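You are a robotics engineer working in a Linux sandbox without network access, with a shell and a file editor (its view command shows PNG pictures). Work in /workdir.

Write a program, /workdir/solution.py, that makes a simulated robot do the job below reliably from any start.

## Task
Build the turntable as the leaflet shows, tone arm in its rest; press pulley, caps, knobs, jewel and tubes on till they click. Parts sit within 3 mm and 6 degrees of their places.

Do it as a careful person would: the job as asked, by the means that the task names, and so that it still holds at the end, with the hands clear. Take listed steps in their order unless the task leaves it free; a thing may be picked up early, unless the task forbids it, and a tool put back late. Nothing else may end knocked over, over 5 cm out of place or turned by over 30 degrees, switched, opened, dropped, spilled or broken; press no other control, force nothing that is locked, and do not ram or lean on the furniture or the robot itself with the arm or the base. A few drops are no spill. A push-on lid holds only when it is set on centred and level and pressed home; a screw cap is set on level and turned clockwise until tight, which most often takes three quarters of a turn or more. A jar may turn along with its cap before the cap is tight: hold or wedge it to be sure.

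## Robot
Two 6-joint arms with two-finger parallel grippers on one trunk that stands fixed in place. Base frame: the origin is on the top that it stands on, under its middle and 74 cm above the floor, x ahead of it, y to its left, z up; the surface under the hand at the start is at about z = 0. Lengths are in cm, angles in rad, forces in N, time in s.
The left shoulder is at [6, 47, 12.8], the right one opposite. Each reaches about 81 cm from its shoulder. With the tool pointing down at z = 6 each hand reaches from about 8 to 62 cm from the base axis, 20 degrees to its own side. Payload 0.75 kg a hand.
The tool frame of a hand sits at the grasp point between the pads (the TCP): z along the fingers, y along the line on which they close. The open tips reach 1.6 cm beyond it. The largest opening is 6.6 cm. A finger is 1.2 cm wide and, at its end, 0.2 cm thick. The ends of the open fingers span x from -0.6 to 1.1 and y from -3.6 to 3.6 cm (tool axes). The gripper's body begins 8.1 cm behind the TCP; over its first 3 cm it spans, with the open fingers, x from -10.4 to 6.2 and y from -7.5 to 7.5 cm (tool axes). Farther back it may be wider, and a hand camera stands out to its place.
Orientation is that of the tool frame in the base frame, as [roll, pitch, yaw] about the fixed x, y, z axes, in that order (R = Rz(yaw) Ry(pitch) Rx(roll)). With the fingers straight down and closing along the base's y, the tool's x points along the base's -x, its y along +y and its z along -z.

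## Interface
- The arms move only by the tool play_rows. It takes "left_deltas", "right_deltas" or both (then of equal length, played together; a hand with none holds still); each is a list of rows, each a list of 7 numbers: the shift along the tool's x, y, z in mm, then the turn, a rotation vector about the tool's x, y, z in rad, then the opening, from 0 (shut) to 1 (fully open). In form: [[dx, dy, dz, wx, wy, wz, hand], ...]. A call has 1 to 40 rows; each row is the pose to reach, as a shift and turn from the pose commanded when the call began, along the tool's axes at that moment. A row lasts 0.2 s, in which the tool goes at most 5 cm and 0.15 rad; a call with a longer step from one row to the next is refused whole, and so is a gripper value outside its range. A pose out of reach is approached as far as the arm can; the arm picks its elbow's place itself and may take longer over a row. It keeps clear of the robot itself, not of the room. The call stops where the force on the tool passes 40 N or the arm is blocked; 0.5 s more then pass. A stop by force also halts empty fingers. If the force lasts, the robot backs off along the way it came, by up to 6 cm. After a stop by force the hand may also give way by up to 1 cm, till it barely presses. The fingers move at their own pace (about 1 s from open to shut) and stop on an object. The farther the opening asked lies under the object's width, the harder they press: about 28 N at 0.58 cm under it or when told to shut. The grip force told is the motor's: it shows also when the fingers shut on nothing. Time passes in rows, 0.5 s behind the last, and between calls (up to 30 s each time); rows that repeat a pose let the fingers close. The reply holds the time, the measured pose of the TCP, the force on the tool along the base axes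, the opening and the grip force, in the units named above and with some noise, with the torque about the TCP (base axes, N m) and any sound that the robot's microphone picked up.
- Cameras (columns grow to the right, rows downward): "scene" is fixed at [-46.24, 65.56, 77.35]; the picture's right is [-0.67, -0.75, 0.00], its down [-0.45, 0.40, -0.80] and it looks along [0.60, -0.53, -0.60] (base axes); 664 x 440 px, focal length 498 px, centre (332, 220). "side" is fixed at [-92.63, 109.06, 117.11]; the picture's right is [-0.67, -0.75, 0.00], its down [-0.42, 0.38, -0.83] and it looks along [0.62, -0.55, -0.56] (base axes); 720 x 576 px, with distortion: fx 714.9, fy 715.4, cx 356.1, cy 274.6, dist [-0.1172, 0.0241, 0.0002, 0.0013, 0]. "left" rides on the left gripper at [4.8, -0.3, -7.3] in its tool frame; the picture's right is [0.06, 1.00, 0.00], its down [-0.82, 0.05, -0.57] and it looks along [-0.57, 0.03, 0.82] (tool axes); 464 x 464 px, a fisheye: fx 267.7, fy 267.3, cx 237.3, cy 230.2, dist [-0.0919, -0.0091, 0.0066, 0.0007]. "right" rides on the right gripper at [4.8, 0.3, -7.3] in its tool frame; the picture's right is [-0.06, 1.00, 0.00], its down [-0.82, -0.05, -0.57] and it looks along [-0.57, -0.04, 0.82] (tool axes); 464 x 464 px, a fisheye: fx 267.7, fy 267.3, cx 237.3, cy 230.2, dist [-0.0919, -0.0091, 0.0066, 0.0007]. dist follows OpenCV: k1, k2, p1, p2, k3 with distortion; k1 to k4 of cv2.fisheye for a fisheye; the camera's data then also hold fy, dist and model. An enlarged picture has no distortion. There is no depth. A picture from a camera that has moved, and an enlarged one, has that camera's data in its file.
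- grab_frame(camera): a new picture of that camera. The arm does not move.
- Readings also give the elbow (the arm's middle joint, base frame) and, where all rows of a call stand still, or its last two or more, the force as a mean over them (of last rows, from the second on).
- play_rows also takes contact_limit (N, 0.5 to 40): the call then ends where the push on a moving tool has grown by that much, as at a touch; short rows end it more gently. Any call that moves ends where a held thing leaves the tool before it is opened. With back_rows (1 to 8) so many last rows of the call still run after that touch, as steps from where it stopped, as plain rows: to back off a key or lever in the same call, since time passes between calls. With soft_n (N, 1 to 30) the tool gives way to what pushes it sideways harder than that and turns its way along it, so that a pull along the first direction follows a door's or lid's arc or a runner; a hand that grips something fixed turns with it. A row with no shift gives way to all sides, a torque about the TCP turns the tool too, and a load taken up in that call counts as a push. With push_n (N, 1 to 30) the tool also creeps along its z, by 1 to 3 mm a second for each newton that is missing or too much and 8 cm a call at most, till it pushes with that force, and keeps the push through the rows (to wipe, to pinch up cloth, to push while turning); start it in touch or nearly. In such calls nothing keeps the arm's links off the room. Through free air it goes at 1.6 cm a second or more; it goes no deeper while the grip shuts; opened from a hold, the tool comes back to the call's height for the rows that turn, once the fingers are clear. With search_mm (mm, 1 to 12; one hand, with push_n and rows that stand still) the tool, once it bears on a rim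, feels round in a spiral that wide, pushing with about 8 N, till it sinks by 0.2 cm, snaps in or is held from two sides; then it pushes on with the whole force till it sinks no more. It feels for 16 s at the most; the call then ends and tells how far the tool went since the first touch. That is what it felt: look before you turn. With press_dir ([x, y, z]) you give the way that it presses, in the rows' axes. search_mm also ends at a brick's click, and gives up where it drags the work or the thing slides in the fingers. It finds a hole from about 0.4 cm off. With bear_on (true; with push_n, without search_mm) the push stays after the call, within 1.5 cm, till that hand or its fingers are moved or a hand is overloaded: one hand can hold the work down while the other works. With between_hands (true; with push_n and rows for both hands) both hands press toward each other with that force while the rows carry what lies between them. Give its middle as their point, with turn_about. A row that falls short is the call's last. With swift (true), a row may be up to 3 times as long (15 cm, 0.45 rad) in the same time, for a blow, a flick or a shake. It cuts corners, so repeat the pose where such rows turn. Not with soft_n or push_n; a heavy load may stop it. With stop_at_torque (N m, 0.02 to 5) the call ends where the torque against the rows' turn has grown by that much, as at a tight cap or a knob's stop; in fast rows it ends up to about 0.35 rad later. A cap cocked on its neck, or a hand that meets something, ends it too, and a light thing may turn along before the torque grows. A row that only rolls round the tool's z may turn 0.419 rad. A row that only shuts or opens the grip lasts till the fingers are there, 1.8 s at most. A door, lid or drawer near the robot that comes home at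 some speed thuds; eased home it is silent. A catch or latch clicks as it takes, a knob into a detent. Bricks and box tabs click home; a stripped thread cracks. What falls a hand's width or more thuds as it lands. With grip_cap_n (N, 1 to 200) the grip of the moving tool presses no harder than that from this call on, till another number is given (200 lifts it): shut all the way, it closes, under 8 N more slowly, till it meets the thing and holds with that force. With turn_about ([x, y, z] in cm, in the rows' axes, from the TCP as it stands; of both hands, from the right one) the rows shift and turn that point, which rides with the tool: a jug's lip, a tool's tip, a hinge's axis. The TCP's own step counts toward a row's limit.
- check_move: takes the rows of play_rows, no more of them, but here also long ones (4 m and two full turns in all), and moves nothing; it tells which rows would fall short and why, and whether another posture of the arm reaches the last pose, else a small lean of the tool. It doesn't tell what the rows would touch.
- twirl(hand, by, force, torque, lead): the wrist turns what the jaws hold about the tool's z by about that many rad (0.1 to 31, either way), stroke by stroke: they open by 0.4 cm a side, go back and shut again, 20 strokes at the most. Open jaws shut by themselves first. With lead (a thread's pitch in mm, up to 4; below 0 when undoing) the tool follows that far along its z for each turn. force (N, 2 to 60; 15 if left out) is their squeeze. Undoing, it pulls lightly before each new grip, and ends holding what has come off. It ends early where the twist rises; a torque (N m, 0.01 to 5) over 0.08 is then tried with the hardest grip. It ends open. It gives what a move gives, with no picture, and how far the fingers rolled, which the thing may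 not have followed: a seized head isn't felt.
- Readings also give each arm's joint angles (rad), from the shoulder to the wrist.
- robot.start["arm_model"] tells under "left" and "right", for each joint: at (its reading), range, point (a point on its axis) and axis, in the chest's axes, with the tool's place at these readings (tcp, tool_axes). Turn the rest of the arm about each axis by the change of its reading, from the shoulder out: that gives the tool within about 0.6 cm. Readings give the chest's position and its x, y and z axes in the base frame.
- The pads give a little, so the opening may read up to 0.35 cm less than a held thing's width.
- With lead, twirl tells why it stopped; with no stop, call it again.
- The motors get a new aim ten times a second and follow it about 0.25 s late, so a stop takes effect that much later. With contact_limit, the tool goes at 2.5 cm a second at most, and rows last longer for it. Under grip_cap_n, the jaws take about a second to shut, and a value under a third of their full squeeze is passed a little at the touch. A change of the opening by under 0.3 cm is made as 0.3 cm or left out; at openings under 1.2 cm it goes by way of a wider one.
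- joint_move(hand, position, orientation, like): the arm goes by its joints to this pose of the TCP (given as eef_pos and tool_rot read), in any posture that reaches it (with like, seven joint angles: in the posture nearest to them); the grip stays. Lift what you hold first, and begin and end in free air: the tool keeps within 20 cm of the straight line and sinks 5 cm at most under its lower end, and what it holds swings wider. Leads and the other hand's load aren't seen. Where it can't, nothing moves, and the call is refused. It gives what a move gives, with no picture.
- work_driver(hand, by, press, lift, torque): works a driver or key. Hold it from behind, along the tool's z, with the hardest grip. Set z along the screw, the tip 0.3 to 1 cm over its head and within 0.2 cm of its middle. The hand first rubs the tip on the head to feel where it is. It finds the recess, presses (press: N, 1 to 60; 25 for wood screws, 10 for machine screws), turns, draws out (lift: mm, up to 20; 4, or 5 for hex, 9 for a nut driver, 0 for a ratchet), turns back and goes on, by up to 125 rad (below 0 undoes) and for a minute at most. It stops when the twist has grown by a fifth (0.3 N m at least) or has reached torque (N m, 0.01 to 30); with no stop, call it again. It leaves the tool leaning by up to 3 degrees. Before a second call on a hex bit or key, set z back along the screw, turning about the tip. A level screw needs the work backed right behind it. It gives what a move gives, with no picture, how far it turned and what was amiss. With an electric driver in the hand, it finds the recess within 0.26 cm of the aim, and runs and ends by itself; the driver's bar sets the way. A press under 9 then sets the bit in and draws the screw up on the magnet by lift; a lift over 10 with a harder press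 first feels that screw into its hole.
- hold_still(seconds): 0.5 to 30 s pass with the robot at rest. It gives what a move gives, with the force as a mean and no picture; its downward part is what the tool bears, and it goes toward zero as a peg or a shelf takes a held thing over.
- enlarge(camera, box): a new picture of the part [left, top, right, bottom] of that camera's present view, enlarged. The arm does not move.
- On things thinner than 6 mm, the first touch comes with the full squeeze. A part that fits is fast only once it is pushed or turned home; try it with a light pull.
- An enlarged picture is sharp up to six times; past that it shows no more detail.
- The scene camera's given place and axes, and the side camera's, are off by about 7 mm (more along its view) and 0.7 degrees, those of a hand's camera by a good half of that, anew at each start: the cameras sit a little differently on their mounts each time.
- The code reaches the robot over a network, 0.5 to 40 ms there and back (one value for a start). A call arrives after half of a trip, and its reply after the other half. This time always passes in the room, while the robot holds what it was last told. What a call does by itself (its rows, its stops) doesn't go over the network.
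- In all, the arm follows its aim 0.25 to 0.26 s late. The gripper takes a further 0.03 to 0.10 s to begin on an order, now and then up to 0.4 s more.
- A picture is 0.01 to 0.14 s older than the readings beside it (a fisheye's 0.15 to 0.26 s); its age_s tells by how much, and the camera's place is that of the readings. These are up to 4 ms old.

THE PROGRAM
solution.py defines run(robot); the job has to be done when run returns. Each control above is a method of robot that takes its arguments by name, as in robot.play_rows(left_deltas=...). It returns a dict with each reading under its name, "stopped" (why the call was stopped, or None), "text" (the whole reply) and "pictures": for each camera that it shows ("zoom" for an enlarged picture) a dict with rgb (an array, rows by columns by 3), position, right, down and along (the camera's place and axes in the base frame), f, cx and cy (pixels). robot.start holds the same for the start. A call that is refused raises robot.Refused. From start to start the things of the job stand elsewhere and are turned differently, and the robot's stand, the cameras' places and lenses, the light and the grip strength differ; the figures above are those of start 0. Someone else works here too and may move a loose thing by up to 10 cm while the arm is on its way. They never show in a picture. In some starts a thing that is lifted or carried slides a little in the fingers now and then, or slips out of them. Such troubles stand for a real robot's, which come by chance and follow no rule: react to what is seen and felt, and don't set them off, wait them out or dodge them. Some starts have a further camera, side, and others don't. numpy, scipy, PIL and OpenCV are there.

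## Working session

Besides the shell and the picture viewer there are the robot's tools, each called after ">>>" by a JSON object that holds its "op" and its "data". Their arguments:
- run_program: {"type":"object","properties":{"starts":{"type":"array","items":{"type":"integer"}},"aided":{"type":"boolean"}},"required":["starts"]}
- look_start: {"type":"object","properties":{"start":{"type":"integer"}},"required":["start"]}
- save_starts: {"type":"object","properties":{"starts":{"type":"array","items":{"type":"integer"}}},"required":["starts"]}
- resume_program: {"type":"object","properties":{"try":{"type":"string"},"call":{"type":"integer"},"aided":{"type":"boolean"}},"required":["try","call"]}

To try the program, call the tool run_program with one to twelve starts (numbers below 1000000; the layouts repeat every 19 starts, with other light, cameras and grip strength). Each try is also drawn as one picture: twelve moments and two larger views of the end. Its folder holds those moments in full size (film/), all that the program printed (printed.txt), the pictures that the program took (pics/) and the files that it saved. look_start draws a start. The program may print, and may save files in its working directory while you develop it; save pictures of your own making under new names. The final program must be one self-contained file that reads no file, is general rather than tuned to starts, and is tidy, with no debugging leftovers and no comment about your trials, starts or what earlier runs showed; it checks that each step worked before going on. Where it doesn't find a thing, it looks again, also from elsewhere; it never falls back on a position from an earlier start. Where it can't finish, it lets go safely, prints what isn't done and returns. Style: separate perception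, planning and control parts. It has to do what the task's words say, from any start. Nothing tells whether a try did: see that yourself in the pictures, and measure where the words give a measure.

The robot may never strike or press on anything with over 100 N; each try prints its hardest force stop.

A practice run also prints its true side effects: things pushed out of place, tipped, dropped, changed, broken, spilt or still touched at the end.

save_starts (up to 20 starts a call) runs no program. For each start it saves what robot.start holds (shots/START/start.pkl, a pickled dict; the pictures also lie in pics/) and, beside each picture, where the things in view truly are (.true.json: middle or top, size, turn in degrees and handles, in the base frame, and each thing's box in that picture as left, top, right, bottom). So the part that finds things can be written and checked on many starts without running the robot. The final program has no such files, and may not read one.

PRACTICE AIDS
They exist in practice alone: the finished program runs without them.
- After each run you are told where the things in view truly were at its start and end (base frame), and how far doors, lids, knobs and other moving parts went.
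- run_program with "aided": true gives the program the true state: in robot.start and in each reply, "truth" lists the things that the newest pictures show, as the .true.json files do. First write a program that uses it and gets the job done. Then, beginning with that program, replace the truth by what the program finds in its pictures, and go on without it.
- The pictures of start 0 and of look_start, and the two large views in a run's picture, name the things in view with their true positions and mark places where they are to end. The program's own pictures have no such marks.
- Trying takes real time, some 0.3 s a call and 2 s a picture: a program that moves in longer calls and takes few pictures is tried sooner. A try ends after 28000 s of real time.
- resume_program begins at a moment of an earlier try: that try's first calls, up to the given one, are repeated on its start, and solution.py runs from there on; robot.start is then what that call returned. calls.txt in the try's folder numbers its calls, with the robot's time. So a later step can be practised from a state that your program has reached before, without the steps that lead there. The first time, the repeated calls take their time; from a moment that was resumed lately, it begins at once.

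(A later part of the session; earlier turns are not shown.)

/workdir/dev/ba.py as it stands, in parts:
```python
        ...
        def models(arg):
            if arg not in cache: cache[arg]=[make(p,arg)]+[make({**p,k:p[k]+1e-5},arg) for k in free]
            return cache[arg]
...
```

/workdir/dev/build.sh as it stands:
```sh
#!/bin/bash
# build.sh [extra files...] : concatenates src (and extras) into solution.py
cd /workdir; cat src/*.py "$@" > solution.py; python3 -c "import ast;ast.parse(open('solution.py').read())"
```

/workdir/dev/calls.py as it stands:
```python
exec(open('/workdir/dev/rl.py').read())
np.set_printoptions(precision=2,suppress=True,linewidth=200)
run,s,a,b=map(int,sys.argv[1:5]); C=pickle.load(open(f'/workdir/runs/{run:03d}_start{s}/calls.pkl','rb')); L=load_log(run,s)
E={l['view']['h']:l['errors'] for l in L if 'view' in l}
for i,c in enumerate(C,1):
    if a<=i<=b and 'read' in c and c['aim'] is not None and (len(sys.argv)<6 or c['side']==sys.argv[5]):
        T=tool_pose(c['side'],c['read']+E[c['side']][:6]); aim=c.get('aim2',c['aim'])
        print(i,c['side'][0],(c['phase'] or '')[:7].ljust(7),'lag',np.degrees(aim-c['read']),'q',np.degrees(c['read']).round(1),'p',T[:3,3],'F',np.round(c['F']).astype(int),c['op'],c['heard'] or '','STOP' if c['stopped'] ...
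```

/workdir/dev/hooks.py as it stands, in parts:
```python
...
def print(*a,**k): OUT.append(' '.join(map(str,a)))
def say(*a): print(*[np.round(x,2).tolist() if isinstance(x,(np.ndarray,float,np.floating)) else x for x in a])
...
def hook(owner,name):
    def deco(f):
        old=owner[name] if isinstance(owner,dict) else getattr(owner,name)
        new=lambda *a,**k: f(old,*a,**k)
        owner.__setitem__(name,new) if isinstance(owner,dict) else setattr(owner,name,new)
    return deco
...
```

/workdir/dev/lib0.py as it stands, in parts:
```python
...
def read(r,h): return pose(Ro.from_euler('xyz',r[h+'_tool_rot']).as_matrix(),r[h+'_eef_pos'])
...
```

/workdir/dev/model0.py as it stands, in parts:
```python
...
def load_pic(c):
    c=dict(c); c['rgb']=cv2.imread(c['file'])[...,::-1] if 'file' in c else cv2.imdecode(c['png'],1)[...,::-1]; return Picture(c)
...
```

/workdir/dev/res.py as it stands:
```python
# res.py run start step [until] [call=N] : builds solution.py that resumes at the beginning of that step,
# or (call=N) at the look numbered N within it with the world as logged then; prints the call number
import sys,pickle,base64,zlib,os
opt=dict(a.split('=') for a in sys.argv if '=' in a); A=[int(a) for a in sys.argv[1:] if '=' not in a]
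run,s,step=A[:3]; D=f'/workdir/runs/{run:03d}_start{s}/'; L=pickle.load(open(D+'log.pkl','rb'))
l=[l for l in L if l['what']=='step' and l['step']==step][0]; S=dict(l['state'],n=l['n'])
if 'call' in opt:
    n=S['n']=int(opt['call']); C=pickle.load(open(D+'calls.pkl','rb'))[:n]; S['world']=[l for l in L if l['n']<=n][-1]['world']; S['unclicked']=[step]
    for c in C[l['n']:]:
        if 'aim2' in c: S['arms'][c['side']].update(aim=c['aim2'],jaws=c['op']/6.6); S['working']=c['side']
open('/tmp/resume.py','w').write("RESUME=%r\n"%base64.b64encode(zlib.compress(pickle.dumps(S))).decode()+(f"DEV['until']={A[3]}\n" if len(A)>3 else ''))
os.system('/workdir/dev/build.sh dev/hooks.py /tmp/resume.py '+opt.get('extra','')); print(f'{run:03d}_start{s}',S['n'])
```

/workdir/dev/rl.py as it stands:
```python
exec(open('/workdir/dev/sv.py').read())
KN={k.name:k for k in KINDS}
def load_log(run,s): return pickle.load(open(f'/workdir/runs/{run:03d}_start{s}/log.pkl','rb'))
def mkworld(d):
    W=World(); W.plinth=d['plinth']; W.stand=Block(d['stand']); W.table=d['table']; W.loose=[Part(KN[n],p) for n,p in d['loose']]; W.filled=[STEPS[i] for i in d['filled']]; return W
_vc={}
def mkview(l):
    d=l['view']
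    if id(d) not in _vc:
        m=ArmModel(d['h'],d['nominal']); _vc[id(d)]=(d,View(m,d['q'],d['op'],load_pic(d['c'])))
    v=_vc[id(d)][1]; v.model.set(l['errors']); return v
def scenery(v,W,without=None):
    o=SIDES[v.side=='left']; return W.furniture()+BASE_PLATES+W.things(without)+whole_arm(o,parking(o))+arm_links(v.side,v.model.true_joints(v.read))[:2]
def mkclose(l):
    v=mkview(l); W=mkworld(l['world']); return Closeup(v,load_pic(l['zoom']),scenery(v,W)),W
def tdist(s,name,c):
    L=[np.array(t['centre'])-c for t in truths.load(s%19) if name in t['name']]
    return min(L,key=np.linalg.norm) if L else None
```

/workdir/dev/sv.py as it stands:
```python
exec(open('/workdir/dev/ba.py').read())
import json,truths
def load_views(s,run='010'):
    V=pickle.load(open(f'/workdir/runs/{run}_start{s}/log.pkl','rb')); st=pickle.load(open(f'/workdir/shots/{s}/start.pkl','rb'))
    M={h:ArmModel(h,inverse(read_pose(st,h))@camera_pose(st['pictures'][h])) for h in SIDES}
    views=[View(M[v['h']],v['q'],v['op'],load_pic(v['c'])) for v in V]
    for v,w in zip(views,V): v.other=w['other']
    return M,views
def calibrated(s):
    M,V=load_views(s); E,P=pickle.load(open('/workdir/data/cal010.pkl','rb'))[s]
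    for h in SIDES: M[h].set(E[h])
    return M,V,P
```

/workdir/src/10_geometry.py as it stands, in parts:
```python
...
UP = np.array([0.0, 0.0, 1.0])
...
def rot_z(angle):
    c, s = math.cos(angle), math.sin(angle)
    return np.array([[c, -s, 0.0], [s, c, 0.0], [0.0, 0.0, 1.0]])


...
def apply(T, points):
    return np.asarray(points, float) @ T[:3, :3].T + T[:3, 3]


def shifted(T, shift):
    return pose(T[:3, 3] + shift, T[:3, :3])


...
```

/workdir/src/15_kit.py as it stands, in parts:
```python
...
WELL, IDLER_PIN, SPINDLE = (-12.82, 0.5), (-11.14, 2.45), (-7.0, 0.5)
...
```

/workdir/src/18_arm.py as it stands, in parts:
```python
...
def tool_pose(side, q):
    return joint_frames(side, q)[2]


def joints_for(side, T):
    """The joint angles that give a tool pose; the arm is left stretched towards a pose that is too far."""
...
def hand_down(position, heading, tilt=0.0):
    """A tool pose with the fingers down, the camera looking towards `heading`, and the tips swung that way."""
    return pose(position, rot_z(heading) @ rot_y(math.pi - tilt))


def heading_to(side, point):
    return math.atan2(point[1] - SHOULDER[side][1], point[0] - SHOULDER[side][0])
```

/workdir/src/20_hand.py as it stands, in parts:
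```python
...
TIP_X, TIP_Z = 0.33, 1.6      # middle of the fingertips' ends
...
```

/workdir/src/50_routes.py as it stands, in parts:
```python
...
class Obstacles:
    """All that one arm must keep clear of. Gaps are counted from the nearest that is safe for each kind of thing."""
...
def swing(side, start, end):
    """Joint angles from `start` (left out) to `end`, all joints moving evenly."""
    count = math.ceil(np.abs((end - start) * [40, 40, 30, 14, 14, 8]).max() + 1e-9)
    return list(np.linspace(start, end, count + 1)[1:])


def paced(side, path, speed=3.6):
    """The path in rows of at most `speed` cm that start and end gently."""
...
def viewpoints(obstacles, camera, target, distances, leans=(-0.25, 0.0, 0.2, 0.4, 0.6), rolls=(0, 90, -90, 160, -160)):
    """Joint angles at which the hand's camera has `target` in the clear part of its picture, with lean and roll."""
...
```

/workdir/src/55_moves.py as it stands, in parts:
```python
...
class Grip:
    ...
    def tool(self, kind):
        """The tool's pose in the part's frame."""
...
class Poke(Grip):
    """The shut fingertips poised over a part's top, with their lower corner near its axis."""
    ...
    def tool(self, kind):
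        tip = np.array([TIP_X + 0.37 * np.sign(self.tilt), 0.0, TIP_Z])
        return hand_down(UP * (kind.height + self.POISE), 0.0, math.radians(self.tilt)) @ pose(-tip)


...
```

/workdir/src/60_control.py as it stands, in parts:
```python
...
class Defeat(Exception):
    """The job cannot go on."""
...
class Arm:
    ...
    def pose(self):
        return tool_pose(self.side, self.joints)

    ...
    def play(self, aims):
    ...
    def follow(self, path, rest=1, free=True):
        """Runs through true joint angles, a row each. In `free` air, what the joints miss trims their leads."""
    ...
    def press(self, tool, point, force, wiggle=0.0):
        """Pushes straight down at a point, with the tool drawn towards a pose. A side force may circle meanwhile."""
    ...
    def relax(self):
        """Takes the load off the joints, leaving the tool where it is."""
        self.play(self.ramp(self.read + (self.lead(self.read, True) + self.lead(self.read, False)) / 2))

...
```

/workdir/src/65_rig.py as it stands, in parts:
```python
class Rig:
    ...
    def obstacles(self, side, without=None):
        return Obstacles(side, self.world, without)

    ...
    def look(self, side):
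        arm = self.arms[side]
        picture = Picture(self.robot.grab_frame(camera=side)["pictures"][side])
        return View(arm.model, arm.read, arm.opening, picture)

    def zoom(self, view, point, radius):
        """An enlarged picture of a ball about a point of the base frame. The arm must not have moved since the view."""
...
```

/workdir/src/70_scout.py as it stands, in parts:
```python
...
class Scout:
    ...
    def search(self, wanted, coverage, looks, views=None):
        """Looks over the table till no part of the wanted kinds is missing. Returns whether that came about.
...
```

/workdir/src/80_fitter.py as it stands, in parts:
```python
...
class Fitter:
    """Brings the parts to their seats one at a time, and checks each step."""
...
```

>>> {"op": "resume_program", "data": {"try": "019_start5", "call": 85}}

```text
start 5: the program ran to its end; ended at 312 s after 81 calls; force stops 2, the hardest at 41 N; side effects: none; picture: runs/020_start5/film.png
truly, at the start (base frame, cm): turntable plinth middle [31.7, -4.7, 5.5], turned -160.0 degrees; motor middle [8.3, 34.5, 2.3], turned -125.0 degrees; idler wheel middle [27.0, 43.7, 0.5], turned -177.0 degrees; thrust bearing middle [15.7, 22.9, 0.6], turned -32.0 degrees; drive drum middle [42.2, 45.4, 1.3], turned 101.0 degrees; platter middle [34.7, 26.2, 1.9], turned -82.0 degrees; counterweight middle [33.5, -43.6, 0.7], turned -118.0 degrees; arm rest middle [26.4, -49.7, 2.9], turned 9.0 degrees; arm pillar middle [27.7, -56.2, 2.9], turned -79.0 degrees; capacitor middle [33.0, -32.3, 1.9], turned 84.0 degrees; tone arm middle [33.5, -23.8, 1.6], turned -90.0 degrees; motor pulley middle [20.8, -43.2, 0.7], turned -142.0 degrees; idler cap middle [21.8, -54.8, 0.6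], turned -118.0 degrees; spindle cap middle [31.3, -27.7, 0.7], turned -153.0 degrees; lamp jewel middle [40.8, -41.5, 0.7], turned 120.0 degrees; plain knob middle [45.7, -32.6, 0.9], turned -56.0 degrees
truly, at the end (base frame, cm): turntable plinth middle [31.7, -4.7, 5.5], turned -160.0 degrees; motor middle [43.9, -0.9, 4.5], turned 44.0 degrees; idler wheel middle [27.0, 43.7, 0.5], turned -177.0 degrees; thrust bearing middle [15.7, 22.9, 0.6], turned -32.0 degrees; drive drum middle [42.2, 45.4, 1.3], turned 101.0 degrees; platter middle [34.7, 26.2, 1.9], turned -82.0 degrees; counterweight middle [33.5, -43.6, 0.7], turned -118.0 degrees; arm rest middle [26.4, -49.7, 2.9], turned 9.0 degrees; arm pillar middle [27.7, -56.2, 2.9], turned -79.0 degrees; capacitor middle [33.0, -32.3, 1.9], turned 84.0 degrees; tone arm middle [33.5, -23.8, 1.6], turned -90.0 degrees; motor pulley middle [43.9, -0.9, 6.5], turned 98.0 degrees; idler cap middle [21.8, -54.8, 0.6], turned -118.0 degrees; spindle cap middle [31.3, -27.7, 0.7], turned -153.0 degrees; lamp jewel middle [40.8, -41.5, 0.7], turned 120.0 degrees; plain knob middle [45.7, -32.6, 0.9], turned -56.0 degrees
Not done: idler wheel, thrust bearing, drive drum, idler cap, lamp jewel, knob, knob, knob, capacitor, tube, tube, tube, platter, spindle cap, arm res
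```

```bash
cd /workdir && cut -c1-400 runs/020_start5/dev.txt; python3 dev/calls.py 20 5 113 124 | cut -c1-160; grep -h "^ press" runs/01[59]_start*/dev.txt runs/017_start*/dev.txt | grep -v snap | awk 'NF>14' | wc -l
```

```text
1 motor pulley call 87
 move  right 0 -12 up seat [20.14, -43.43, 0.66] cost 1.67 cpu 3
 hover 0.76 [20.11, -43.48, 0.66]
 held 0.54 [-0.07, 0.0, -0.05] [0.0, 0.0, 0.0]
 down [-0.01, -0.03, 1.29] [0.24] [0.0, -0.02]
 press 2,1,2 (0,-2,24)  -4,-3,5 (-1,-11,6)  3,5,15 (0,-12,3)  5,8,18 (-1,-22,-31)  2,1,1 (-2,-23,-26)  
 after 0.45 0.07 [-0.03, -0.01, 0.45] [-0.0, -1.0, -0.0]
 poke Poke(side='right', hold=None, tilt=20)
   ! 122 press_home stopped in row 2 (right hand): the force on the tool passed its limit at 40 N (the reading None
 press 2,3,6 (11,8,22)  4,6,11 (-3,3,15)  4,5,15 (-9,0,12)  3,3,19 (-10,0,10)  5,4,23 (-13,-5,8)  3,2,26 (-16,-6,6)  1,0,30 (-17,-8,5)  1,0,31 (-27,-12,4)  3,1,33 (-31,-15,2)  -5,-6,0 (-36,-16,19)  
   jump right 124 [0.02, 0.73, -1.38, 0.08, 0.88, -0.12]
 after 0.63 0.04 [-0.0, -0.02, 0.1] [0.0, -0.0, -0.0]
 poke Poke(side='right', hold=None, tilt=12)
   ! 144 press_home stopped in row 2 (right hand): the force on the tool passed its limit at 41 N (the reading None
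 press 4,5,8 (-5,5,15)  3,7,12 (-7,2,12)  -4,-3,14 (-15,-5,5)  -3,-3,17 (-19,-8,2)  -1,0,23 (-19,-8,1)  0,2,24 (-20,-7,0)  1,1,29 (-21,-9,0)  8,9,34 (-21,-9,-1)  5,7,35 (-21,-9,-2)  4,5,3 (-12,-10,18)  
   jump right 146 [-0.02, 0.69, -1.04, 0.19, 0.42, -0.02]
 after 0.65 0.01 [-0.02, -0.0, 0.15] [0.0, -0.0, -0.0]
 poke Poke(side='left', hold=None, tilt=20)
 press 10,-13,0 (35,-49,58)  -3,5,4 (4,-30,26)  3,-5,15 (-1,-41,18)  0,0,17 (-3,-35,18)  4,-5,20 (1,-32,14) snap 1,-2,0 (36,-80,114)  CLICK
Stopped: dev stop.
Not done: idler wheel, thrust bearing, drive drum, idler cap, lamp jewel, knob, knob, knob, capacitor, tube, tube, tube, platter, spindle cap, arm rest, arm pillar, tone arm, counterweight
113 r poke    lag [-0.25 -0.51  0.03  0.04 -0.17 -0.42] q [53.  38.2 61.  -6.6 59.2 20.3] p [44.01 -1.19  9.22] F [3 3 6] 0.0  
114 r press_h lag [-0.17  0.27  0.16  0.19  0.63  0.28] q [52.9 38.1 61.2 -6.  59.3 20.3] p [43.88 -1.25  9.15] F [ 5  7 11] 0.0  
115 r press_h lag [-0.13  1.11  0.71  0.58  1.08  0.16] q [52.8 38.  61.2 -5.8 59.4 20.5] p [43.83 -1.27  9.12] F [ 4  5 15] 0.0  
116 r press_h lag [0.06 1.72 1.28 0.44 1.47 0.29] q [52.7 38.1 61.2 -5.2 59.4 20.3] p [43.83 -1.28  9.1 ] F [ 3  3 19] 0.0  
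117 r press_h lag [0.15 2.28 1.97 0.45 1.56 0.28] q [52.6 38.2 61.  -4.9 59.8 20.3] p [43.81 -1.33  9.09] F [ 5  5 23] 0.0  
118 r press_h lag [0.16 2.82 2.29 0.64 1.93 0.17] q [52.6 38.1 61.  -4.8 59.8 20.5] p [43.79 -1.34  9.07] F [ 4  2 27] 0.0  
119 r press_h lag [0.15 3.26 2.49 0.92 2.24 0.03] q [52.6 38.1 61.1 -4.9 59.8 20.6] p [43.78 -1.36  9.06] F [ 1  0 30] 0.0  
120 r press_h lag [0.19 3.6  2.91 0.93 2.11 0.03] q [52.5 38.1 61.  -4.6 60.2 20.6] p [43.69 -1.4   9.04] F [ 1  0 32] 0.0  
121 r press_h lag [ 0.2   4.01  3.14  0.96  2.27 -0.04] q [52.5 38.1 61.1 -4.5 60.2 20.7] p [43.66 -1.43  9.02] F [ 3  1 33] 0.0  
122 r press_h lag [0. 0. 0. 0. 0. 0.] q [52.5 38.1 60.8 -4.4 60.7 20.7] p [43.6  -1.44  9.19] F [-6 -7 -1] 0.0  STOP
123 r poke    lag [ 0.01 -1.04 -1.    0.1   0.69 -0.13] q [52.5 36.3 57.2 -4.4 64.1 20.2] p [43.83 -1.23 12.93] F [ 0  1 -4] 0.0  
124 r check_f lag [ 0.02  0.73 -1.38  0.08  0.88 -0.12] q [52.5 34.9 51.8 -4.3 68.9 19.5] p [43.96 -1.12 17.31] F [ -7 -10  -3] 6.6  
18
```

```bash
cd /workdir && cat > /tmp/t.py <<'E'
import re,glob,collections
for f in sorted(glob.glob('runs/0[12][05789]_start*/dev.txt')):
    how=None; out=[]
    for line in open(f):
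        m=re.match(r'(\d+) (.*) call',line)
        if m: name=m[2]
        if line.startswith(' move'): how=None
        if line.startswith(' poke'): m=re.search(r"side='(.).*tilt=(-?\d+)",line); how=m and m[1]+m[2]
        if line.startswith(' press') and how:
            t=re.findall(r'(-?\d+),(-?\d+),(-?\d+) \((-?\d+),(-?\d+),(-?\d+)\) (snap)?',line); i=([k for k,x in enumerate(t) if x[6]]+[len(t)-2])[0]
            out.append(f"{name.split()[-1][:4]}:{how}:{t[i][2]}N({t[i][3]},{t[i][4]}){'' if 'snap' in line else ' **NO**'}")
    print(f.split('/')[1][1:].replace('_start',':'),*out)
E
python3 /tmp/t.py
```

```text
15:0 pull:r0:22N(3,9) cap:l0:20N(-1,-4) jewe:l0:14N(-2,-12) knob:l0:25N(7,2) knob:l0:22N(0,-2) cap:l0:15N(-4,-11)
15:1 pull:l0:22N(3,-2) cap:l0:26N(-6,11) knob:r0:24N(-2,-6) tube:r0:17N(2,-6) cap:l0:24N(0,4)
15:3 pull:l0:21N(3,-2) knob:l0:14N(-8,1) cap:l0:19N(0,-3)
15:4 pull:l0:22N(1,1) cap:l0:23N(6,-4) knob:l0:15N(-9,-3) tube:r0:14N(6,3)
15:5
15:6 pull:l0:21N(1,-2) cap:l0:17N(7,-4) knob:l0:19N(18,5) knob:r0:20N(1,4) cap:l0:14N(4,7)
15:7 pull:l0:21N(4,-2) cap:l0:23N(-1,-4) knob:r0:22N(-6,5)
15:8 pull:l0:18N(7,6) cap:r0:21N(1,4) knob:l0:18N(-5,3) cap:r0:22N(3,-40)
17:10 knob:l0:21N(8,-8) tube:r0:2N(-7,-13) **NO** tube:r12:2N(-19,-36) **NO** tube:r-12:2N(27,-49) **NO** tube:r20:3N(-32,-48) **NO** tube:r-20:2N(39,-58) **NO** tube:l20:0N(-13,35) **NO** tube:l-20:3N(-50,15) **NO** tube:r0:3N(-23,-23) **NO** tube:r12:2N(-33,-33) **NO** tube:l30:1N(-20,68) **NO** tube:r30:2N(-16,-57) **NO** tube:r-12:2N(23,-59) **NO** tube:r-30:4N(-109,14) **NO**
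17:11 pull:l0:19N(-4,6) knob:l0:20N(-1,1) knob:r0:23N(-3,-1) cap:l0:27N(4,1)
17:12 pull:l0:25N(12,-8) cap:l0:23N(-1,1) jewe:l0:15N(-1,-10) knob:l0:22N(-4,-2) tube:r0:1N(-13,-18) **NO** tube:r12:2N(-22,-33) **NO** tube:r-12:2N(26,-60) **NO** tube:l20:2N(-18,29) **NO** tube:r20:2N(-24,-41) **NO** tube:r-20:2N(38,-72) **NO** tube:l-20:0N(2,81) **NO** tube:l12:2N(-13,34) **NO** tube:r0:2N(-11,-19) **NO** tube:l-12:3N(-75,34) **NO** tube:r12:1N(-21,-41) **NO** tube:l30:3N(-3,57) **NO** tube:r-12:2N(27,-52) **NO**
17:2 cap:l0:18N(-18,-10) tube:r0:25N(4,5) tube:r0:2N(-40,-45) **NO** tube:r-12:3N(-4,-12) **NO** tube:r12:2N(-24,-32) **NO** tube:r-20:3N(13,-6) **NO** tube:r20:1N(-36,-48) **NO** tube:r0:1N(-13,-23) **NO** tube:r-12:3N(-10,-15) **NO** tube:r12:2N(-49,-63) **NO** tube:r-30:2N(-80,70) **NO** tube:r30:2N(-39,-33) **NO** tube:r-20:3N(8,8) **NO**
17:3 pull:l0:21N(-4,-5)
17:5
17:7 pull:l0:18N(6,-6) cap:l0:21N(2,2) knob:r0:23N(-2,6)
17:9 pull:l0:20N(-6,-3) cap:l0:39N(2,-7) **NO** cap:l-12:37N(0,-10) **NO** cap:l12:39N(-3,11) **NO** cap:l-20:37N(2,-10) **NO** cap:l20:36N(1,11) **NO** cap:r20:24N(11,-9) **NO** cap:l0:37N(-9,4) **NO** cap:l-12:36N(4,-11) **NO** cap:l12:37N(6,11) **NO** cap:l-30:33N(-2,0) **NO** cap:r-20:33N(-7,-9) **NO** cap:r30:35N(6,-28) **NO** cap:l30:36N(-20,73) **NO**
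18:10 tube:r12:0N(-31,-56) **NO**
19:13 pull:r0:16N(6,0) knob:r0:23N(-8,3) tube:l0:19N(2,6)
19:14 knob:r0:18N(3,4) knob:r0:24N(5,2)
19:15 pull:r0:18N(2,3)
19:16
19:17 knob:l0:21N(-11,3)
19:18 pull:l0:18N(2,-4) cap:l0:22N(3,4) knob:r0:20N(1,4)
19:5 pull:r20:32N(-31,-14) **NO** pull:r12:33N(-9,-15) **NO** pull:l20:33N(-33,31) **NO** knob:r0:16N(-8,2) cap:r12:6N(-14,4)
19:9 pull:l0:17N(-7,-5) cap:l0:21N(-22,-10) knob:l0:21N(-4,1) knob:l0:13N(-3,3) tube:l0:16N(-1,2)
20:5 pull:r20:33N(-31,-15) **NO** pull:r12:35N(-21,-9) **NO** pull:l20:20N(1,-32)
```

```bash
cd /workdir && cat > /tmp/x.py <<'E'
FIRM=33.0
STYLE=('right',12,90,0.0,0.0)
@hook(Planner,'best_poke')
def _(old,self):
    side,tilt,spin,dx,dr=STYLE; top=apply(self.part.pose,UP*(self.kind.height+0.7)); h=heading_to(side,top)
    T=hand_down(top+rot_z(h)@[dr,0,0],h,math.radians(tilt))@pose(rotation=rot_z(math.radians(spin)))@pose(-np.array([TIP_X+dx,0,TIP_Z]))
    say(' poke',STYLE,np.degrees(joints_for(side,T))); return Poke(side,None,tilt),T
@hook(Fitter,'poke')
def _(old,self,*a):
    old(self,*a); raise Defeat('x')
Fitter.check_fitted=lambda *a:None
E
python3 dev/res.py 19 5 1 2 call=106 extra=/tmp/x.py
```

```text
019_start5 106
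```

>>> {"op": "resume_program", "data": {"try": "019_start5", "call": 106}}

```text
start 5: the program ran to its end; ended at 572 s after 141 calls; force stops 0; side effects: none; picture: runs/021_start5/film.png
truly, at the start (base frame, cm): turntable plinth middle [31.7, -4.7, 5.5], turned -160.0 degrees; motor middle [8.3, 34.5, 2.3], turned -125.0 degrees; idler wheel middle [27.0, 43.7, 0.5], turned -177.0 degrees; thrust bearing middle [15.7, 22.9, 0.6], turned -32.0 degrees; drive drum middle [42.2, 45.4, 1.3], turned 101.0 degrees; platter middle [34.7, 26.2, 1.9], turned -82.0 degrees; counterweight middle [33.5, -43.6, 0.7], turned -118.0 degrees; arm rest middle [26.4, -49.7, 2.9], turned 9.0 degrees; arm pillar middle [27.7, -56.2, 2.9], turned -79.0 degrees; capacitor middle [33.0, -32.3, 1.9], turned 84.0 degrees; tone arm middle [33.5, -23.8, 1.6], turned -90.0 degrees; motor pulley middle [20.8, -43.2, 0.7], turned -142.0 degrees; idler cap middle [21.8, -54.8, 0.6], turned -118.0 degrees; spindle cap middle [31.3, -27.7, 0.7], turned -153.0 degrees; lamp jewel middle [40.8, -41.5, 0.7], turned 120.0 degrees; plain knob middle [45.7, -32.6, 0.9], turned -56.0 degrees
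truly, at the end (base frame, cm): turntable plinth middle [31.7, -4.7, 5.5], turned -160.0 degrees; motor middle [43.9, -0.9, 4.5], turned 44.0 degrees; idler wheel middle [27.0, 43.7, 0.5], turned -177.0 degrees; thrust bearing middle [15.7, 22.9, 0.6], turned -32.0 degrees; drive drum middle [42.2, 45.4, 1.3], turned 101.0 degrees; platter middle [34.7, 26.2, 1.9], turned -82.0 degrees; counterweight middle [33.5, -43.6, 0.7], turned -118.0 degrees; arm rest middle [26.4, -49.7, 2.9], turned 9.0 degrees; arm pillar middle [27.7, -56.2, 2.9], turned -79.0 degrees; capacitor middle [33.0, -32.3, 1.9], turned 84.0 degrees; tone arm middle [33.5, -23.8, 1.6], turned -90.0 degrees; motor pulley middle [43.9, -0.9, 6.6], turned 103.0 degrees; idler cap middle [21.8, -54.8, 0.6], turned -118.0 degrees; spindle cap middle [31.3, -27.7, 0.7], turned -153.0 degrees; lamp jewel middle [40.8, -41.5, 0.7], turned 120.0 degrees; plain knob middle [45.7, -32.6, 0.9], turned -56.0 degrees
Not done: motor pulley, idler wheel, thrust bearing, drive drum, idler cap, lamp jewel, knob, knob, knob, capacitor, tube, tube, tube, platter, spindl
```

```bash
cd /workdir && cut -c1-400 runs/021_start5/dev.txt | head -8
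```

```text
1 motor pulley call 108
  believe False motor pulley 1 [44.8, -0.8, 5.3] e0.35 c0.33 g0.95=0.42; motor pulley -1 [44.6, -0.9, 5.2] e0.38 c0.21 g0.93=0.38; motor pulley 0 [44.8, -0.9, 5.3] e0.25 c0.32 g0.93=0.35;
  believe False motor pulley 0 [17.5, -6.4, 5.3] e0.21 c0.37 g0.62=0.31; motor pulley 0 [19.3, -12.2, 5.3] e0.32 c0.15 g0.80=0.31; motor pulley -1 [17.5, -5.9, 5.3] e0.19 c0.31 g0.61=0.28;
 search search_deck ['motor pulley'] -> ['motor pulley'] calls 16
  believe False motor pulley 0 [1.8, 4.5, 0.7] e0.70 c0.08 g0.31=0.31; thrust bearing 1 [2.2, 3.5, 0.6] e0.20 c0.50 g0.38=0.30; arm pillar 1 [4.0, 2.0, 2.9] e0.14 c0.08 g0.63=0.16;
  believe False motor pulley 0 [35.5, -14.6, 0.7] e0.50 c0.36 g0.20=0.38; tube 0 [34.2, -12.9, 1.1] e0.40 c0.50 g0.18=0.36; motor pulley 0 [35.6, -14.6, 0.7] e0.48 c0.37 g0.15=0.35;
  believe False idler wheel 1 [0.9, -3.5, 0.4] e0.08 c0.42 g0.55=0.19; arm pillar 1 [5.1, -1.4, 2.9] e0.07 c0.47 g0.63=0.19; tube 0 [2.3, -2.9, 1.1] e0.08 c0.58 g0.19=0.18;
  believe False tube 0 [3.7, -11.3, 1.1] e0.08 c0.28 g0.97=0.20; knob 1 [-3.9, -4.7, 0.9] e0.06 c0.25 g0.59=0.15; motor pulley 0 [0.1, -6.9, 0.7] e0.11 c0.06 g0.88=0.14;
```

```bash
cd /workdir && python3 dev/res.py 19 5 1 2 call=107 extra=/tmp/x.py
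```

```text
019_start5 107
```

>>> {"op": "resume_program", "data": {"try": "019_start5", "call": 107}}

```text
start 5: the program ran to its end; ended at 247 s after 16 calls; force stops 0; side effects: none; picture: runs/022_start5/film.png
truly, at the start (base frame, cm): turntable plinth middle [31.7, -4.7, 5.5], turned -160.0 degrees; motor middle [8.3, 34.5, 2.3], turned -125.0 degrees; idler wheel middle [27.0, 43.7, 0.5], turned -177.0 degrees; thrust bearing middle [15.7, 22.9, 0.6], turned -32.0 degrees; drive drum middle [42.2, 45.4, 1.3], turned 101.0 degrees; platter middle [34.7, 26.2, 1.9], turned -82.0 degrees; counterweight middle [33.5, -43.6, 0.7], turned -118.0 degrees; arm rest middle [26.4, -49.7, 2.9], turned 9.0 degrees; arm pillar middle [27.7, -56.2, 2.9], turned -79.0 degrees; capacitor middle [33.0, -32.3, 1.9], turned 84.0 degrees; tone arm middle [33.5, -23.8, 1.6], turned -90.0 degrees; motor pulley middle [20.8, -43.2, 0.7], turned -142.0 degrees; idler cap middle [21.8, -54.8, 0.6], turned -118.0 degrees; spindle cap middle [31.3, -27.7, 0.7], turned -153.0 degrees; lamp jewel middle [40.8, -41.5, 0.7], turned 120.0 degrees; plain knob middle [45.7, -32.6, 0.9], turned -56.0 degrees
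truly, at the end (base frame, cm): turntable plinth middle [31.7, -4.7, 5.5], turned -160.0 degrees; motor middle [43.9, -0.9, 4.5], turned 44.0 degrees; idler wheel middle [27.0, 43.7, 0.5], turned -177.0 degrees; thrust bearing middle [15.7, 22.9, 0.6], turned -32.0 degrees; drive drum middle [42.2, 45.4, 1.3], turned 101.0 degrees; platter middle [34.7, 26.2, 1.9], turned -82.0 degrees; counterweight middle [33.5, -43.6, 0.7], turned -118.0 degrees; arm rest middle [26.4, -49.7, 2.9], turned 9.0 degrees; arm pillar middle [27.7, -56.2, 2.9], turned -79.0 degrees; capacitor middle [33.0, -32.3, 1.9], turned 84.0 degrees; tone arm middle [33.5, -23.8, 1.6], turned -90.0 degrees; motor pulley middle [43.9, -0.9, 6.5], turned 103.0 degrees; idler cap middle [21.8, -54.8, 0.6], turned -118.0 degrees; spindle cap middle [31.3, -27.7, 0.7], turned -153.0 degrees; lamp jewel middle [40.8, -41.5, 0.7], turned 120.0 degrees; plain knob middle [45.7, -32.6, 0.9], turned -56.0 degrees
Not done: motor pulley (on, but not heard to click), idler wheel, thrust bearing, drive drum, idler cap, lamp jewel, knob, knob, knob, capacitor, tube
```

```bash
cd /workdir && cut -c1-400 runs/022_start5/dev.txt | head -8
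```

```text
1 motor pulley call 109
 poke ('right', 12, 90, 0.0, 0.0) [49.94, 43.05, 50.11, 0.07, 74.84, 89.64]
 press 9,11,0 (-1,1,17)  -2,-3,7 (-4,-6,9)  2,4,15 (-5,-6,6)  6,8,21 (-7,-5,-3) snap 0,0,0 (-6,-2,2)  CLICK
Stopped: x.
Not done: motor pulley (on, but not heard to click), idler wheel, thrust bearing, drive drum, idler cap, lamp jewel, knob, knob, knob, capacitor, tube, tube, tube, platter, spindle cap, arm rest, arm pillar, tone arm, counterweight
```

```bash
cd /workdir && sed -i "s/^STYLE=.*/STYLE=('left',25,-90,0.0,0.0)/" /tmp/x.py && python3 dev/res.py 19 5 1 2 call=107 extra=/tmp/x.py
```

```text
019_start5 107
```

>>> {"op": "resume_program", "data": {"try": "019_start5", "call": 107}}

```text
start 5: the program ran to its end; ended at 258 s after 21 calls; force stops 0; side effects: none; picture: runs/023_start5/film.png
truly, at the start (base frame, cm): turntable plinth middle [31.7, -4.7, 5.5], turned -160.0 degrees; motor middle [8.3, 34.5, 2.3], turned -125.0 degrees; idler wheel middle [27.0, 43.7, 0.5], turned -177.0 degrees; thrust bearing middle [15.7, 22.9, 0.6], turned -32.0 degrees; drive drum middle [42.2, 45.4, 1.3], turned 101.0 degrees; platter middle [34.7, 26.2, 1.9], turned -82.0 degrees; counterweight middle [33.5, -43.6, 0.7], turned -118.0 degrees; arm rest middle [26.4, -49.7, 2.9], turned 9.0 degrees; arm pillar middle [27.7, -56.2, 2.9], turned -79.0 degrees; capacitor middle [33.0, -32.3, 1.9], turned 84.0 degrees; tone arm middle [33.5, -23.8, 1.6], turned -90.0 degrees; motor pulley middle [20.8, -43.2, 0.7], turned -142.0 degrees; idler cap middle [21.8, -54.8, 0.6], turned -118.0 degrees; spindle cap middle [31.3, -27.7, 0.7], turned -153.0 degrees; lamp jewel middle [40.8, -41.5, 0.7], turned 120.0 degrees;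 plain knob middle [45.7, -32.6, 0.9], turned -56.0 degrees
truly, at the end (base frame, cm): turntable plinth middle [31.7, -4.7, 5.5], turned -160.0 degrees; motor middle [43.9, -0.8, 4.5], turned 44.0 degrees; idler wheel middle [27.0, 43.7, 0.5], turned -177.0 degrees; thrust bearing middle [15.7, 22.9, 0.6], turned -32.0 degrees; drive drum middle [42.2, 45.4, 1.3], turned 101.0 degrees; platter middle [34.7, 26.2, 1.9], turned -82.0 degrees; counterweight middle [33.5, -43.6, 0.7], turned -118.0 degrees; arm rest middle [26.4, -49.7, 2.9], turned 9.0 degrees; arm pillar middle [27.7, -56.2, 2.9], turned -79.0 degrees; capacitor middle [33.0, -32.3, 1.9], turned 84.0 degrees; tone arm middle [33.5, -23.8, 1.6], turned -90.0 degrees; motor pulley middle [43.9, -0.9, 6.6], turned 101.0 degrees; idler cap middle [21.8, -54.8, 0.6], turned -118.0 degrees; spindle cap middle [31.3, -27.7, 0.7], turned -153.0 degrees; lamp jewel middle [40.8, -41.5, 0.7], turned 120.0 degrees; plain knob middle [45.7, -32.6, 0.9], turned -56.0 degrees
Not done: motor pulley (on, but not heard to click), idler wheel, thrust bearing, drive drum, idler cap, lamp jewel, knob, knob, knob, capacitor, tube
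```

```bash
cd /workdir && cut -c1-400 runs/023_start5/dev.txt | head -3; sed -i "s/^STYLE=.*/STYLE=('right',20,90,0.0,0.0)/" /tmp/x.py && python3 dev/res.py 19 5 1 2 call=107 extra=/tmp/x.py
```

```text
1 motor pulley call 109
 poke ('left', 25, -90, 0.0, 0.0) [-51.6, 37.2, 63.65, -0.19, 54.15, -89.56]
 press 0,-1,4 (1,-10,29)  -2,2,7 (-6,-1,26)  2,-2,13 (-12,5,24)  0,-1,16 (-20,19,19)  6,-6,23 (-21,20,18)  5,-7,25 (-22,22,16)  3,-4,28 (-25,26,15)  2,-2,30 (-27,30,14)  4,-5,34 (-28,32,14)  2,-4,1 (-27,26,26)  
019_start5 107
```

>>> {"op": "resume_program", "data": {"try": "019_start5", "call": 107}}

```text
start 5: the program ran to its end; ended at 247 s after 16 calls; force stops 0; side effects: none; picture: runs/024_start5/film.png
truly, at the start (base frame, cm): turntable plinth middle [31.7, -4.7, 5.5], turned -160.0 degrees; motor middle [8.3, 34.5, 2.3], turned -125.0 degrees; idler wheel middle [27.0, 43.7, 0.5], turned -177.0 degrees; thrust bearing middle [15.7, 22.9, 0.6], turned -32.0 degrees; drive drum middle [42.2, 45.4, 1.3], turned 101.0 degrees; platter middle [34.7, 26.2, 1.9], turned -82.0 degrees; counterweight middle [33.5, -43.6, 0.7], turned -118.0 degrees; arm rest middle [26.4, -49.7, 2.9], turned 9.0 degrees; arm pillar middle [27.7, -56.2, 2.9], turned -79.0 degrees; capacitor middle [33.0, -32.3, 1.9], turned 84.0 degrees; tone arm middle [33.5, -23.8, 1.6], turned -90.0 degrees; motor pulley middle [20.8, -43.2, 0.7], turned -142.0 degrees; idler cap middle [21.8, -54.8, 0.6], turned -118.0 degrees; spindle cap middle [31.3, -27.7, 0.7], turned -153.0 degrees; lamp jewel middle [40.8, -41.5, 0.7], turned 120.0 degrees; plain knob middle [45.7, -32.6, 0.9], turned -56.0 degrees
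truly, at the end (base frame, cm): turntable plinth middle [31.7, -4.7, 5.5], turned -160.0 degrees; motor middle [43.9, -0.9, 4.5], turned 44.0 degrees; idler wheel middle [27.0, 43.7, 0.5], turned -177.0 degrees; thrust bearing middle [15.7, 22.9, 0.6], turned -32.0 degrees; drive drum middle [42.2, 45.4, 1.3], turned 101.0 degrees; platter middle [34.7, 26.2, 1.9], turned -82.0 degrees; counterweight middle [33.5, -43.6, 0.7], turned -118.0 degrees; arm rest middle [26.4, -49.7, 2.9], turned 9.0 degrees; arm pillar middle [27.7, -56.2, 2.9], turned -79.0 degrees; capacitor middle [33.0, -32.3, 1.9], turned 84.0 degrees; tone arm middle [33.5, -23.8, 1.6], turned -90.0 degrees; motor pulley middle [43.9, -0.9, 6.6], turned 104.0 degrees; idler cap middle [21.8, -54.8, 0.6], turned -118.0 degrees; spindle cap middle [31.3, -27.7, 0.7], turned -153.0 degrees; lamp jewel middle [40.8, -41.5, 0.7], turned 120.0 degrees; plain knob middle [45.7, -32.6, 0.9], turned -56.0 degrees
Not done: motor pulley (on, but not heard to click), idler wheel, thrust bearing, drive drum, idler cap, lamp jewel, knob, knob, knob, capacitor, tube
```

```bash
cd /workdir && cut -c1-400 runs/024_start5/dev.txt | head -3
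```

```text
1 motor pulley call 109
 poke ('right', 20, 90, 0.0, 0.0) [49.92, 35.84, 64.64, 0.14, 59.51, 89.58]
 press 0,-1,2 (8,8,17)  0,1,8 (5,3,13)  1,2,13 (2,2,12)  0,-1,16 (-6,-6,3)  8,10,24 (-7,-6,1)  3,6,25 (-10,-7,1)  10,13,31 (-10,-8,0)  1,1,1 (-6,-6,16)  
```

```bash
cd /workdir && cat >> /tmp/x.py <<'E'
STYLE=('right',20,0,0.37,0.0)
@hook(Fitter,'press_home')
def _(old,self,arm,tool,point,pushes):
    rig=self.rig; top=apply(tool,point); L=rig.arms['left']
    q=next(viewpoints(rig.obstacles('left'),rig.models['left'].camera,top,(26.0,),(1.25,1.1),(0,)))[0]
    L.follow(paced('left',[L.joints]+swing('left',L.joints,q)),rest=3)
    def shot(): v=rig.look('left'); rig.zoom(v,top,1.5)
    shot()
    for p in (8,16,24,30):
        sunk=tool[2,3]-arm.pose[2,3]; arm.press(shifted(tool,-sunk*UP),apply(arm.pose,point),p); arm.play([arm.aim]); shot(); say(p,arm.force,apply(arm.pose,point)-top,rig.clicked)
    arm.relax(); shot(); raise Defeat('x')
E
python3 dev/res.py 19 5 1 2 call=107 extra=/tmp/x.py
```

```text
019_start5 107
```

>>> {"op": "resume_program", "data": {"try": "019_start5", "call": 107}}

```text
start 5: the program ran to its end; ended at 235 s after 6 calls; force stops 0; side effects: rp pulley is still touched; picture: runs/025_start5/film.png
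truly, at the start (base frame, cm): turntable plinth middle [31.7, -4.7, 5.5], turned -160.0 degrees; motor middle [8.3, 34.5, 2.3], turned -125.0 degrees; idler wheel middle [27.0, 43.7, 0.5], turned -177.0 degrees; thrust bearing middle [15.7, 22.9, 0.6], turned -32.0 degrees; drive drum middle [42.2, 45.4, 1.3], turned 101.0 degrees; platter middle [34.7, 26.2, 1.9], turned -82.0 degrees; counterweight middle [33.5, -43.6, 0.7], turned -118.0 degrees; arm rest middle [26.4, -49.7, 2.9], turned 9.0 degrees; arm pillar middle [27.7, -56.2, 2.9], turned -79.0 degrees; capacitor middle [33.0, -32.3, 1.9], turned 84.0 degrees; tone arm middle [33.5, -23.8, 1.6], turned -90.0 degrees; motor pulley middle [20.8, -43.2, 0.7], turned -142.0 degrees; idler cap middle [21.8, -54.8, 0.6], turned -118.0 degrees; spindle cap middle [31.3, -27.7, 0.7], turned -153.0 degrees; lamp jewel middle [40.8, -41.5, 0.7], turned 120.0 degrees; plain knob middle [45.7, -32.6, 0.9], turned -56.0 degrees
truly, at the end (base frame, cm): turntable plinth middle [31.7, -4.7, 5.5], turned -160.0 degrees; motor middle [43.9, -0.9, 4.5], turned 44.0 degrees; idler wheel middle [27.0, 43.7, 0.5], turned -177.0 degrees; thrust bearing middle [15.7, 22.9, 0.6], turned -32.0 degrees; drive drum middle [42.2, 45.4, 1.3], turned 101.0 degrees; platter middle [34.7, 26.2, 1.9], turned -82.0 degrees; counterweight middle [33.5, -43.6, 0.7], turned -118.0 degrees; arm rest middle [26.4, -49.7, 2.9], turned 9.0 degrees; arm pillar middle [27.7, -56.2, 2.9], turned -79.0 degrees; capacitor middle [33.0, -32.3, 1.9], turned 84.0 degrees; tone arm middle [33.5, -23.8, 1.6], turned -90.0 degrees; motor pulley middle [43.9, -0.9, 6.6], turned 103.0 degrees; spindle cap middle [31.3, -27.7, 0.7], turned -153.0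 degrees; lamp jewel middle [40.8, -41.5, 0.7], turned 120.0 degrees; plain knob middle [45.7, -32.6, 0.9], turned -56.0 degrees; plain knob middle [51.4, -27.6, 0.9], turned -18.0 degrees
", line 2581, in <lambda>
    new=lambda *a,**k: f(old,*a,**k)
                       ~^^^^^^^^^^^^
  File "solution.py", line 2708, in _
    old(self
```

```bash
cd /workdir && cut -c1-200 runs/025_start5/dev.txt | head -8; cat > /tmp/t.py <<'E'
exec(open('/workdir/dev/rl.py').read())
Z=[load_pic(l['zoom']).rgb.astype(np.uint8) for l in load_log(25,5) if l['what']=='zoom']
cv2.imwrite('/tmp/a.png',np.vstack([np.hstack([cv2.resize(i,(500,500)) for i in Z[k:k+3]]) for k in (0,3)])[...,::-1])
E
python3 /tmp/t.py
```

```text
1 motor pulley call 109
 poke ('right', 20, 0, 0.37, 0.0) [50.29, 37.29, 61.63, -0.0, 61.08, 0.0]
", line 2581, in <lambda>
    new=lambda *a,**k: f(old,*a,**k)
                       ~^^^^^^^^^^^^
  File "solution.py", line 2708, in _
    old(self,*a); raise Defeat('x')
    ~~~^^^^^^^^^Traceback (most recent call last):
  File "/tmp/t.py", line 3, in <module>
    cv2.imwrite('/tmp/a.png',np.vstack([np.hstack([cv2.resize(i,(500,500)) for i in Z[k:k+3]]) for k in (0,3)])[...,::-1])
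                                        ~~~~~~~~~^^^^^^^^^^^^^^^^^^^^^^^^^^^^^^^^^^^^^^^^^^^^^
    return _nx.concatenate(arrs, 1, dtype=dtype, casting=casting)
           ~~~~~~~~~~~~~~~^^^^^^^^^^^^^^^^^^^^^^^^^^^^^^^^^^^^^^^
ValueError: need at least one array to concatenate
```

View /tmp/a.png

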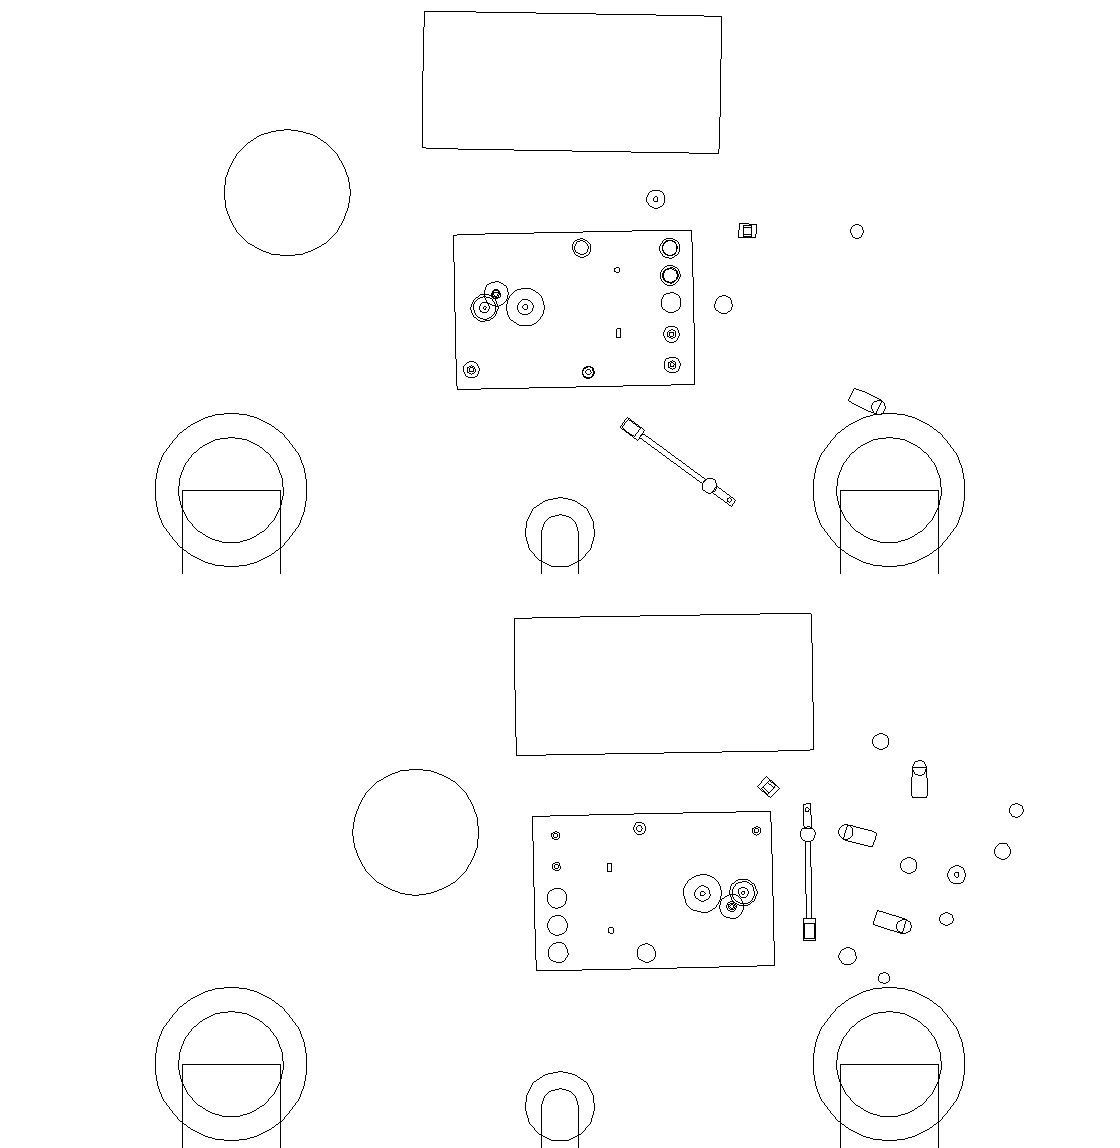

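```bash
cd /workdir && tail -5 runs/025_start5/dev.txt | cut -c1-150; cat > /tmp/t.py <<'E'
exec(open('/workdir/dev/rl.py').read())
L=load_log(19,5); l=[l for l in L if l['what']=='step'][1]; W=mkworld(l['world']); cam=l['state']['arms']['left']['nominal']
top=apply(W.plinth,(*WELL,2.7))
for d in (22,26,30):
  for lean in (0.9,1.0,1.1,1.25):
    for q,_,r in viewpoints(Obstacles('left',W),cam,top,(d,),(lean,),(0,160,90)): print(d,lean,r,np.degrees(q),(tool_pose('left',q)@cam)[:3,3])
E
python3 /tmp/t.py
```

```text
  File "solution.py", line 2714, in _
    q=next(viewpoints(rig.obstacles('left'),rig.models['left'].camera,top,(26.0,),(1.25,1.1),(0,)))[0]
      ~~~~^^^^^^^^^^^^^^^^^^^^^^^^^^^^^^^^^^^^^^^^^^^^^^^^^^^^^^^^^^^^^^^^^^^^^^^^^^^^^^^^^^^^^^^^^
StopIteration

22 0.9 0 [-51.477   4.213 110.169  -1.568  14.058   1.823] [32.118 13.615 18.27 ]
22 0.9 90 [-54.508   3.74  112.838   9.592  12.046  79.033] [35.938 14.028 20.827]
26 0.9 0 [-51.424  -3.386 115.325  -1.486  16.502   1.76 ] [29.981 16.346 20.264]
26 0.9 160 [-53.088  -4.255 119.15    3.758  13.572 155.648] [33.885 13.496 26.124]
26 0.9 90 [-53.683  -3.708 116.743   5.055  15.469  84.058] [34.496 16.834 23.285]
30 0.9 0 [-51.359 -11.084 119.545  -1.386  19.979   1.678] [27.845 19.077 22.258]
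30 0.9 160 [-52.785 -11.469 120.856   1.973  19.059 157.624] [32.35  15.789 29.02 ]
30 0.9 90 [-52.677 -11.119 119.666   1.643  19.896  88.011] [33.054 19.64  25.744]
```

```bash
cd /workdir && sed -i 's/(1.25,1.1)/(0.9,)/' /tmp/x.py && python3 dev/res.py 19 5 1 2 call=107 extra=/tmp/x.py
```

```text
019_start5 107
```

>>> {"op": "resume_program", "data": {"try": "019_start5", "call": 107}}

```text
start 5: the program ran to its end; ended at 253 s after 30 calls; force stops 0; side effects: none; picture: runs/026_start5/film.png
truly, at the start (base frame, cm): turntable plinth middle [31.7, -4.7, 5.5], turned -160.0 degrees; motor middle [8.3, 34.5, 2.3], turned -125.0 degrees; idler wheel middle [27.0, 43.7, 0.5], turned -177.0 degrees; thrust bearing middle [15.7, 22.9, 0.6], turned -32.0 degrees; drive drum middle [42.2, 45.4, 1.3], turned 101.0 degrees; platter middle [34.7, 26.2, 1.9], turned -82.0 degrees; counterweight middle [33.5, -43.6, 0.7], turned -118.0 degrees; arm rest middle [26.4, -49.7, 2.9], turned 9.0 degrees; arm pillar middle [27.7, -56.2, 2.9], turned -79.0 degrees; capacitor middle [33.0, -32.3, 1.9], turned 84.0 degrees; tone arm middle [33.5, -23.8, 1.6], turned -90.0 degrees; motor pulley middle [20.8, -43.2, 0.7], turned -142.0 degrees; idler cap middle [21.8, -54.8, 0.6], turned -118.0 degrees; spindle cap middle [31.3, -27.7, 0.7], turned -153.0 degrees; lamp jewel middle [40.8, -41.5, 0.7], turned 120.0 degrees; plain knob middle [45.7, -32.6, 0.9], turned -56.0 degrees
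truly, at the end (base frame, cm): turntable plinth middle [31.7, -4.7, 5.5], turned -160.0 degrees; motor middle [43.9, -0.9, 4.5], turned 44.0 degrees; idler wheel middle [27.0, 43.7, 0.5], turned -177.0 degrees; thrust bearing middle [15.7, 22.9, 0.6], turned -32.0 degrees; drive drum middle [42.2, 45.4, 1.3], turned 101.0 degrees; platter middle [34.7, 26.2, 1.9], turned -82.0 degrees; counterweight middle [33.5, -43.6, 0.7], turned -118.0 degrees; arm rest middle [26.4, -49.7, 2.9], turned 9.0 degrees; arm pillar middle [27.7, -56.2, 2.9], turned -79.0 degrees; capacitor middle [33.0, -32.3, 1.9], turned 84.0 degrees; tone arm middle [33.5, -23.8, 1.6], turned -90.0 degrees; motor pulley middle [43.9, -0.9, 6.5], turned 103.0 degrees; idler cap middle [21.8, -54.8, 0.6], turned -118.0 degrees; spindle cap middle [31.3, -27.7, 0.7], turned -153.0 degrees; lamp jewel middle [40.8, -41.5, 0.7], turned 120.0 degrees; plain knob middle [45.7, -32.6, 0.9], turned -56.0 degrees
Not done: motor pulley (on, but not heard to click), idler wheel, thrust bearing, drive drum, idler cap, lamp jewel, knob, knob, knob, capacitor, tube
```

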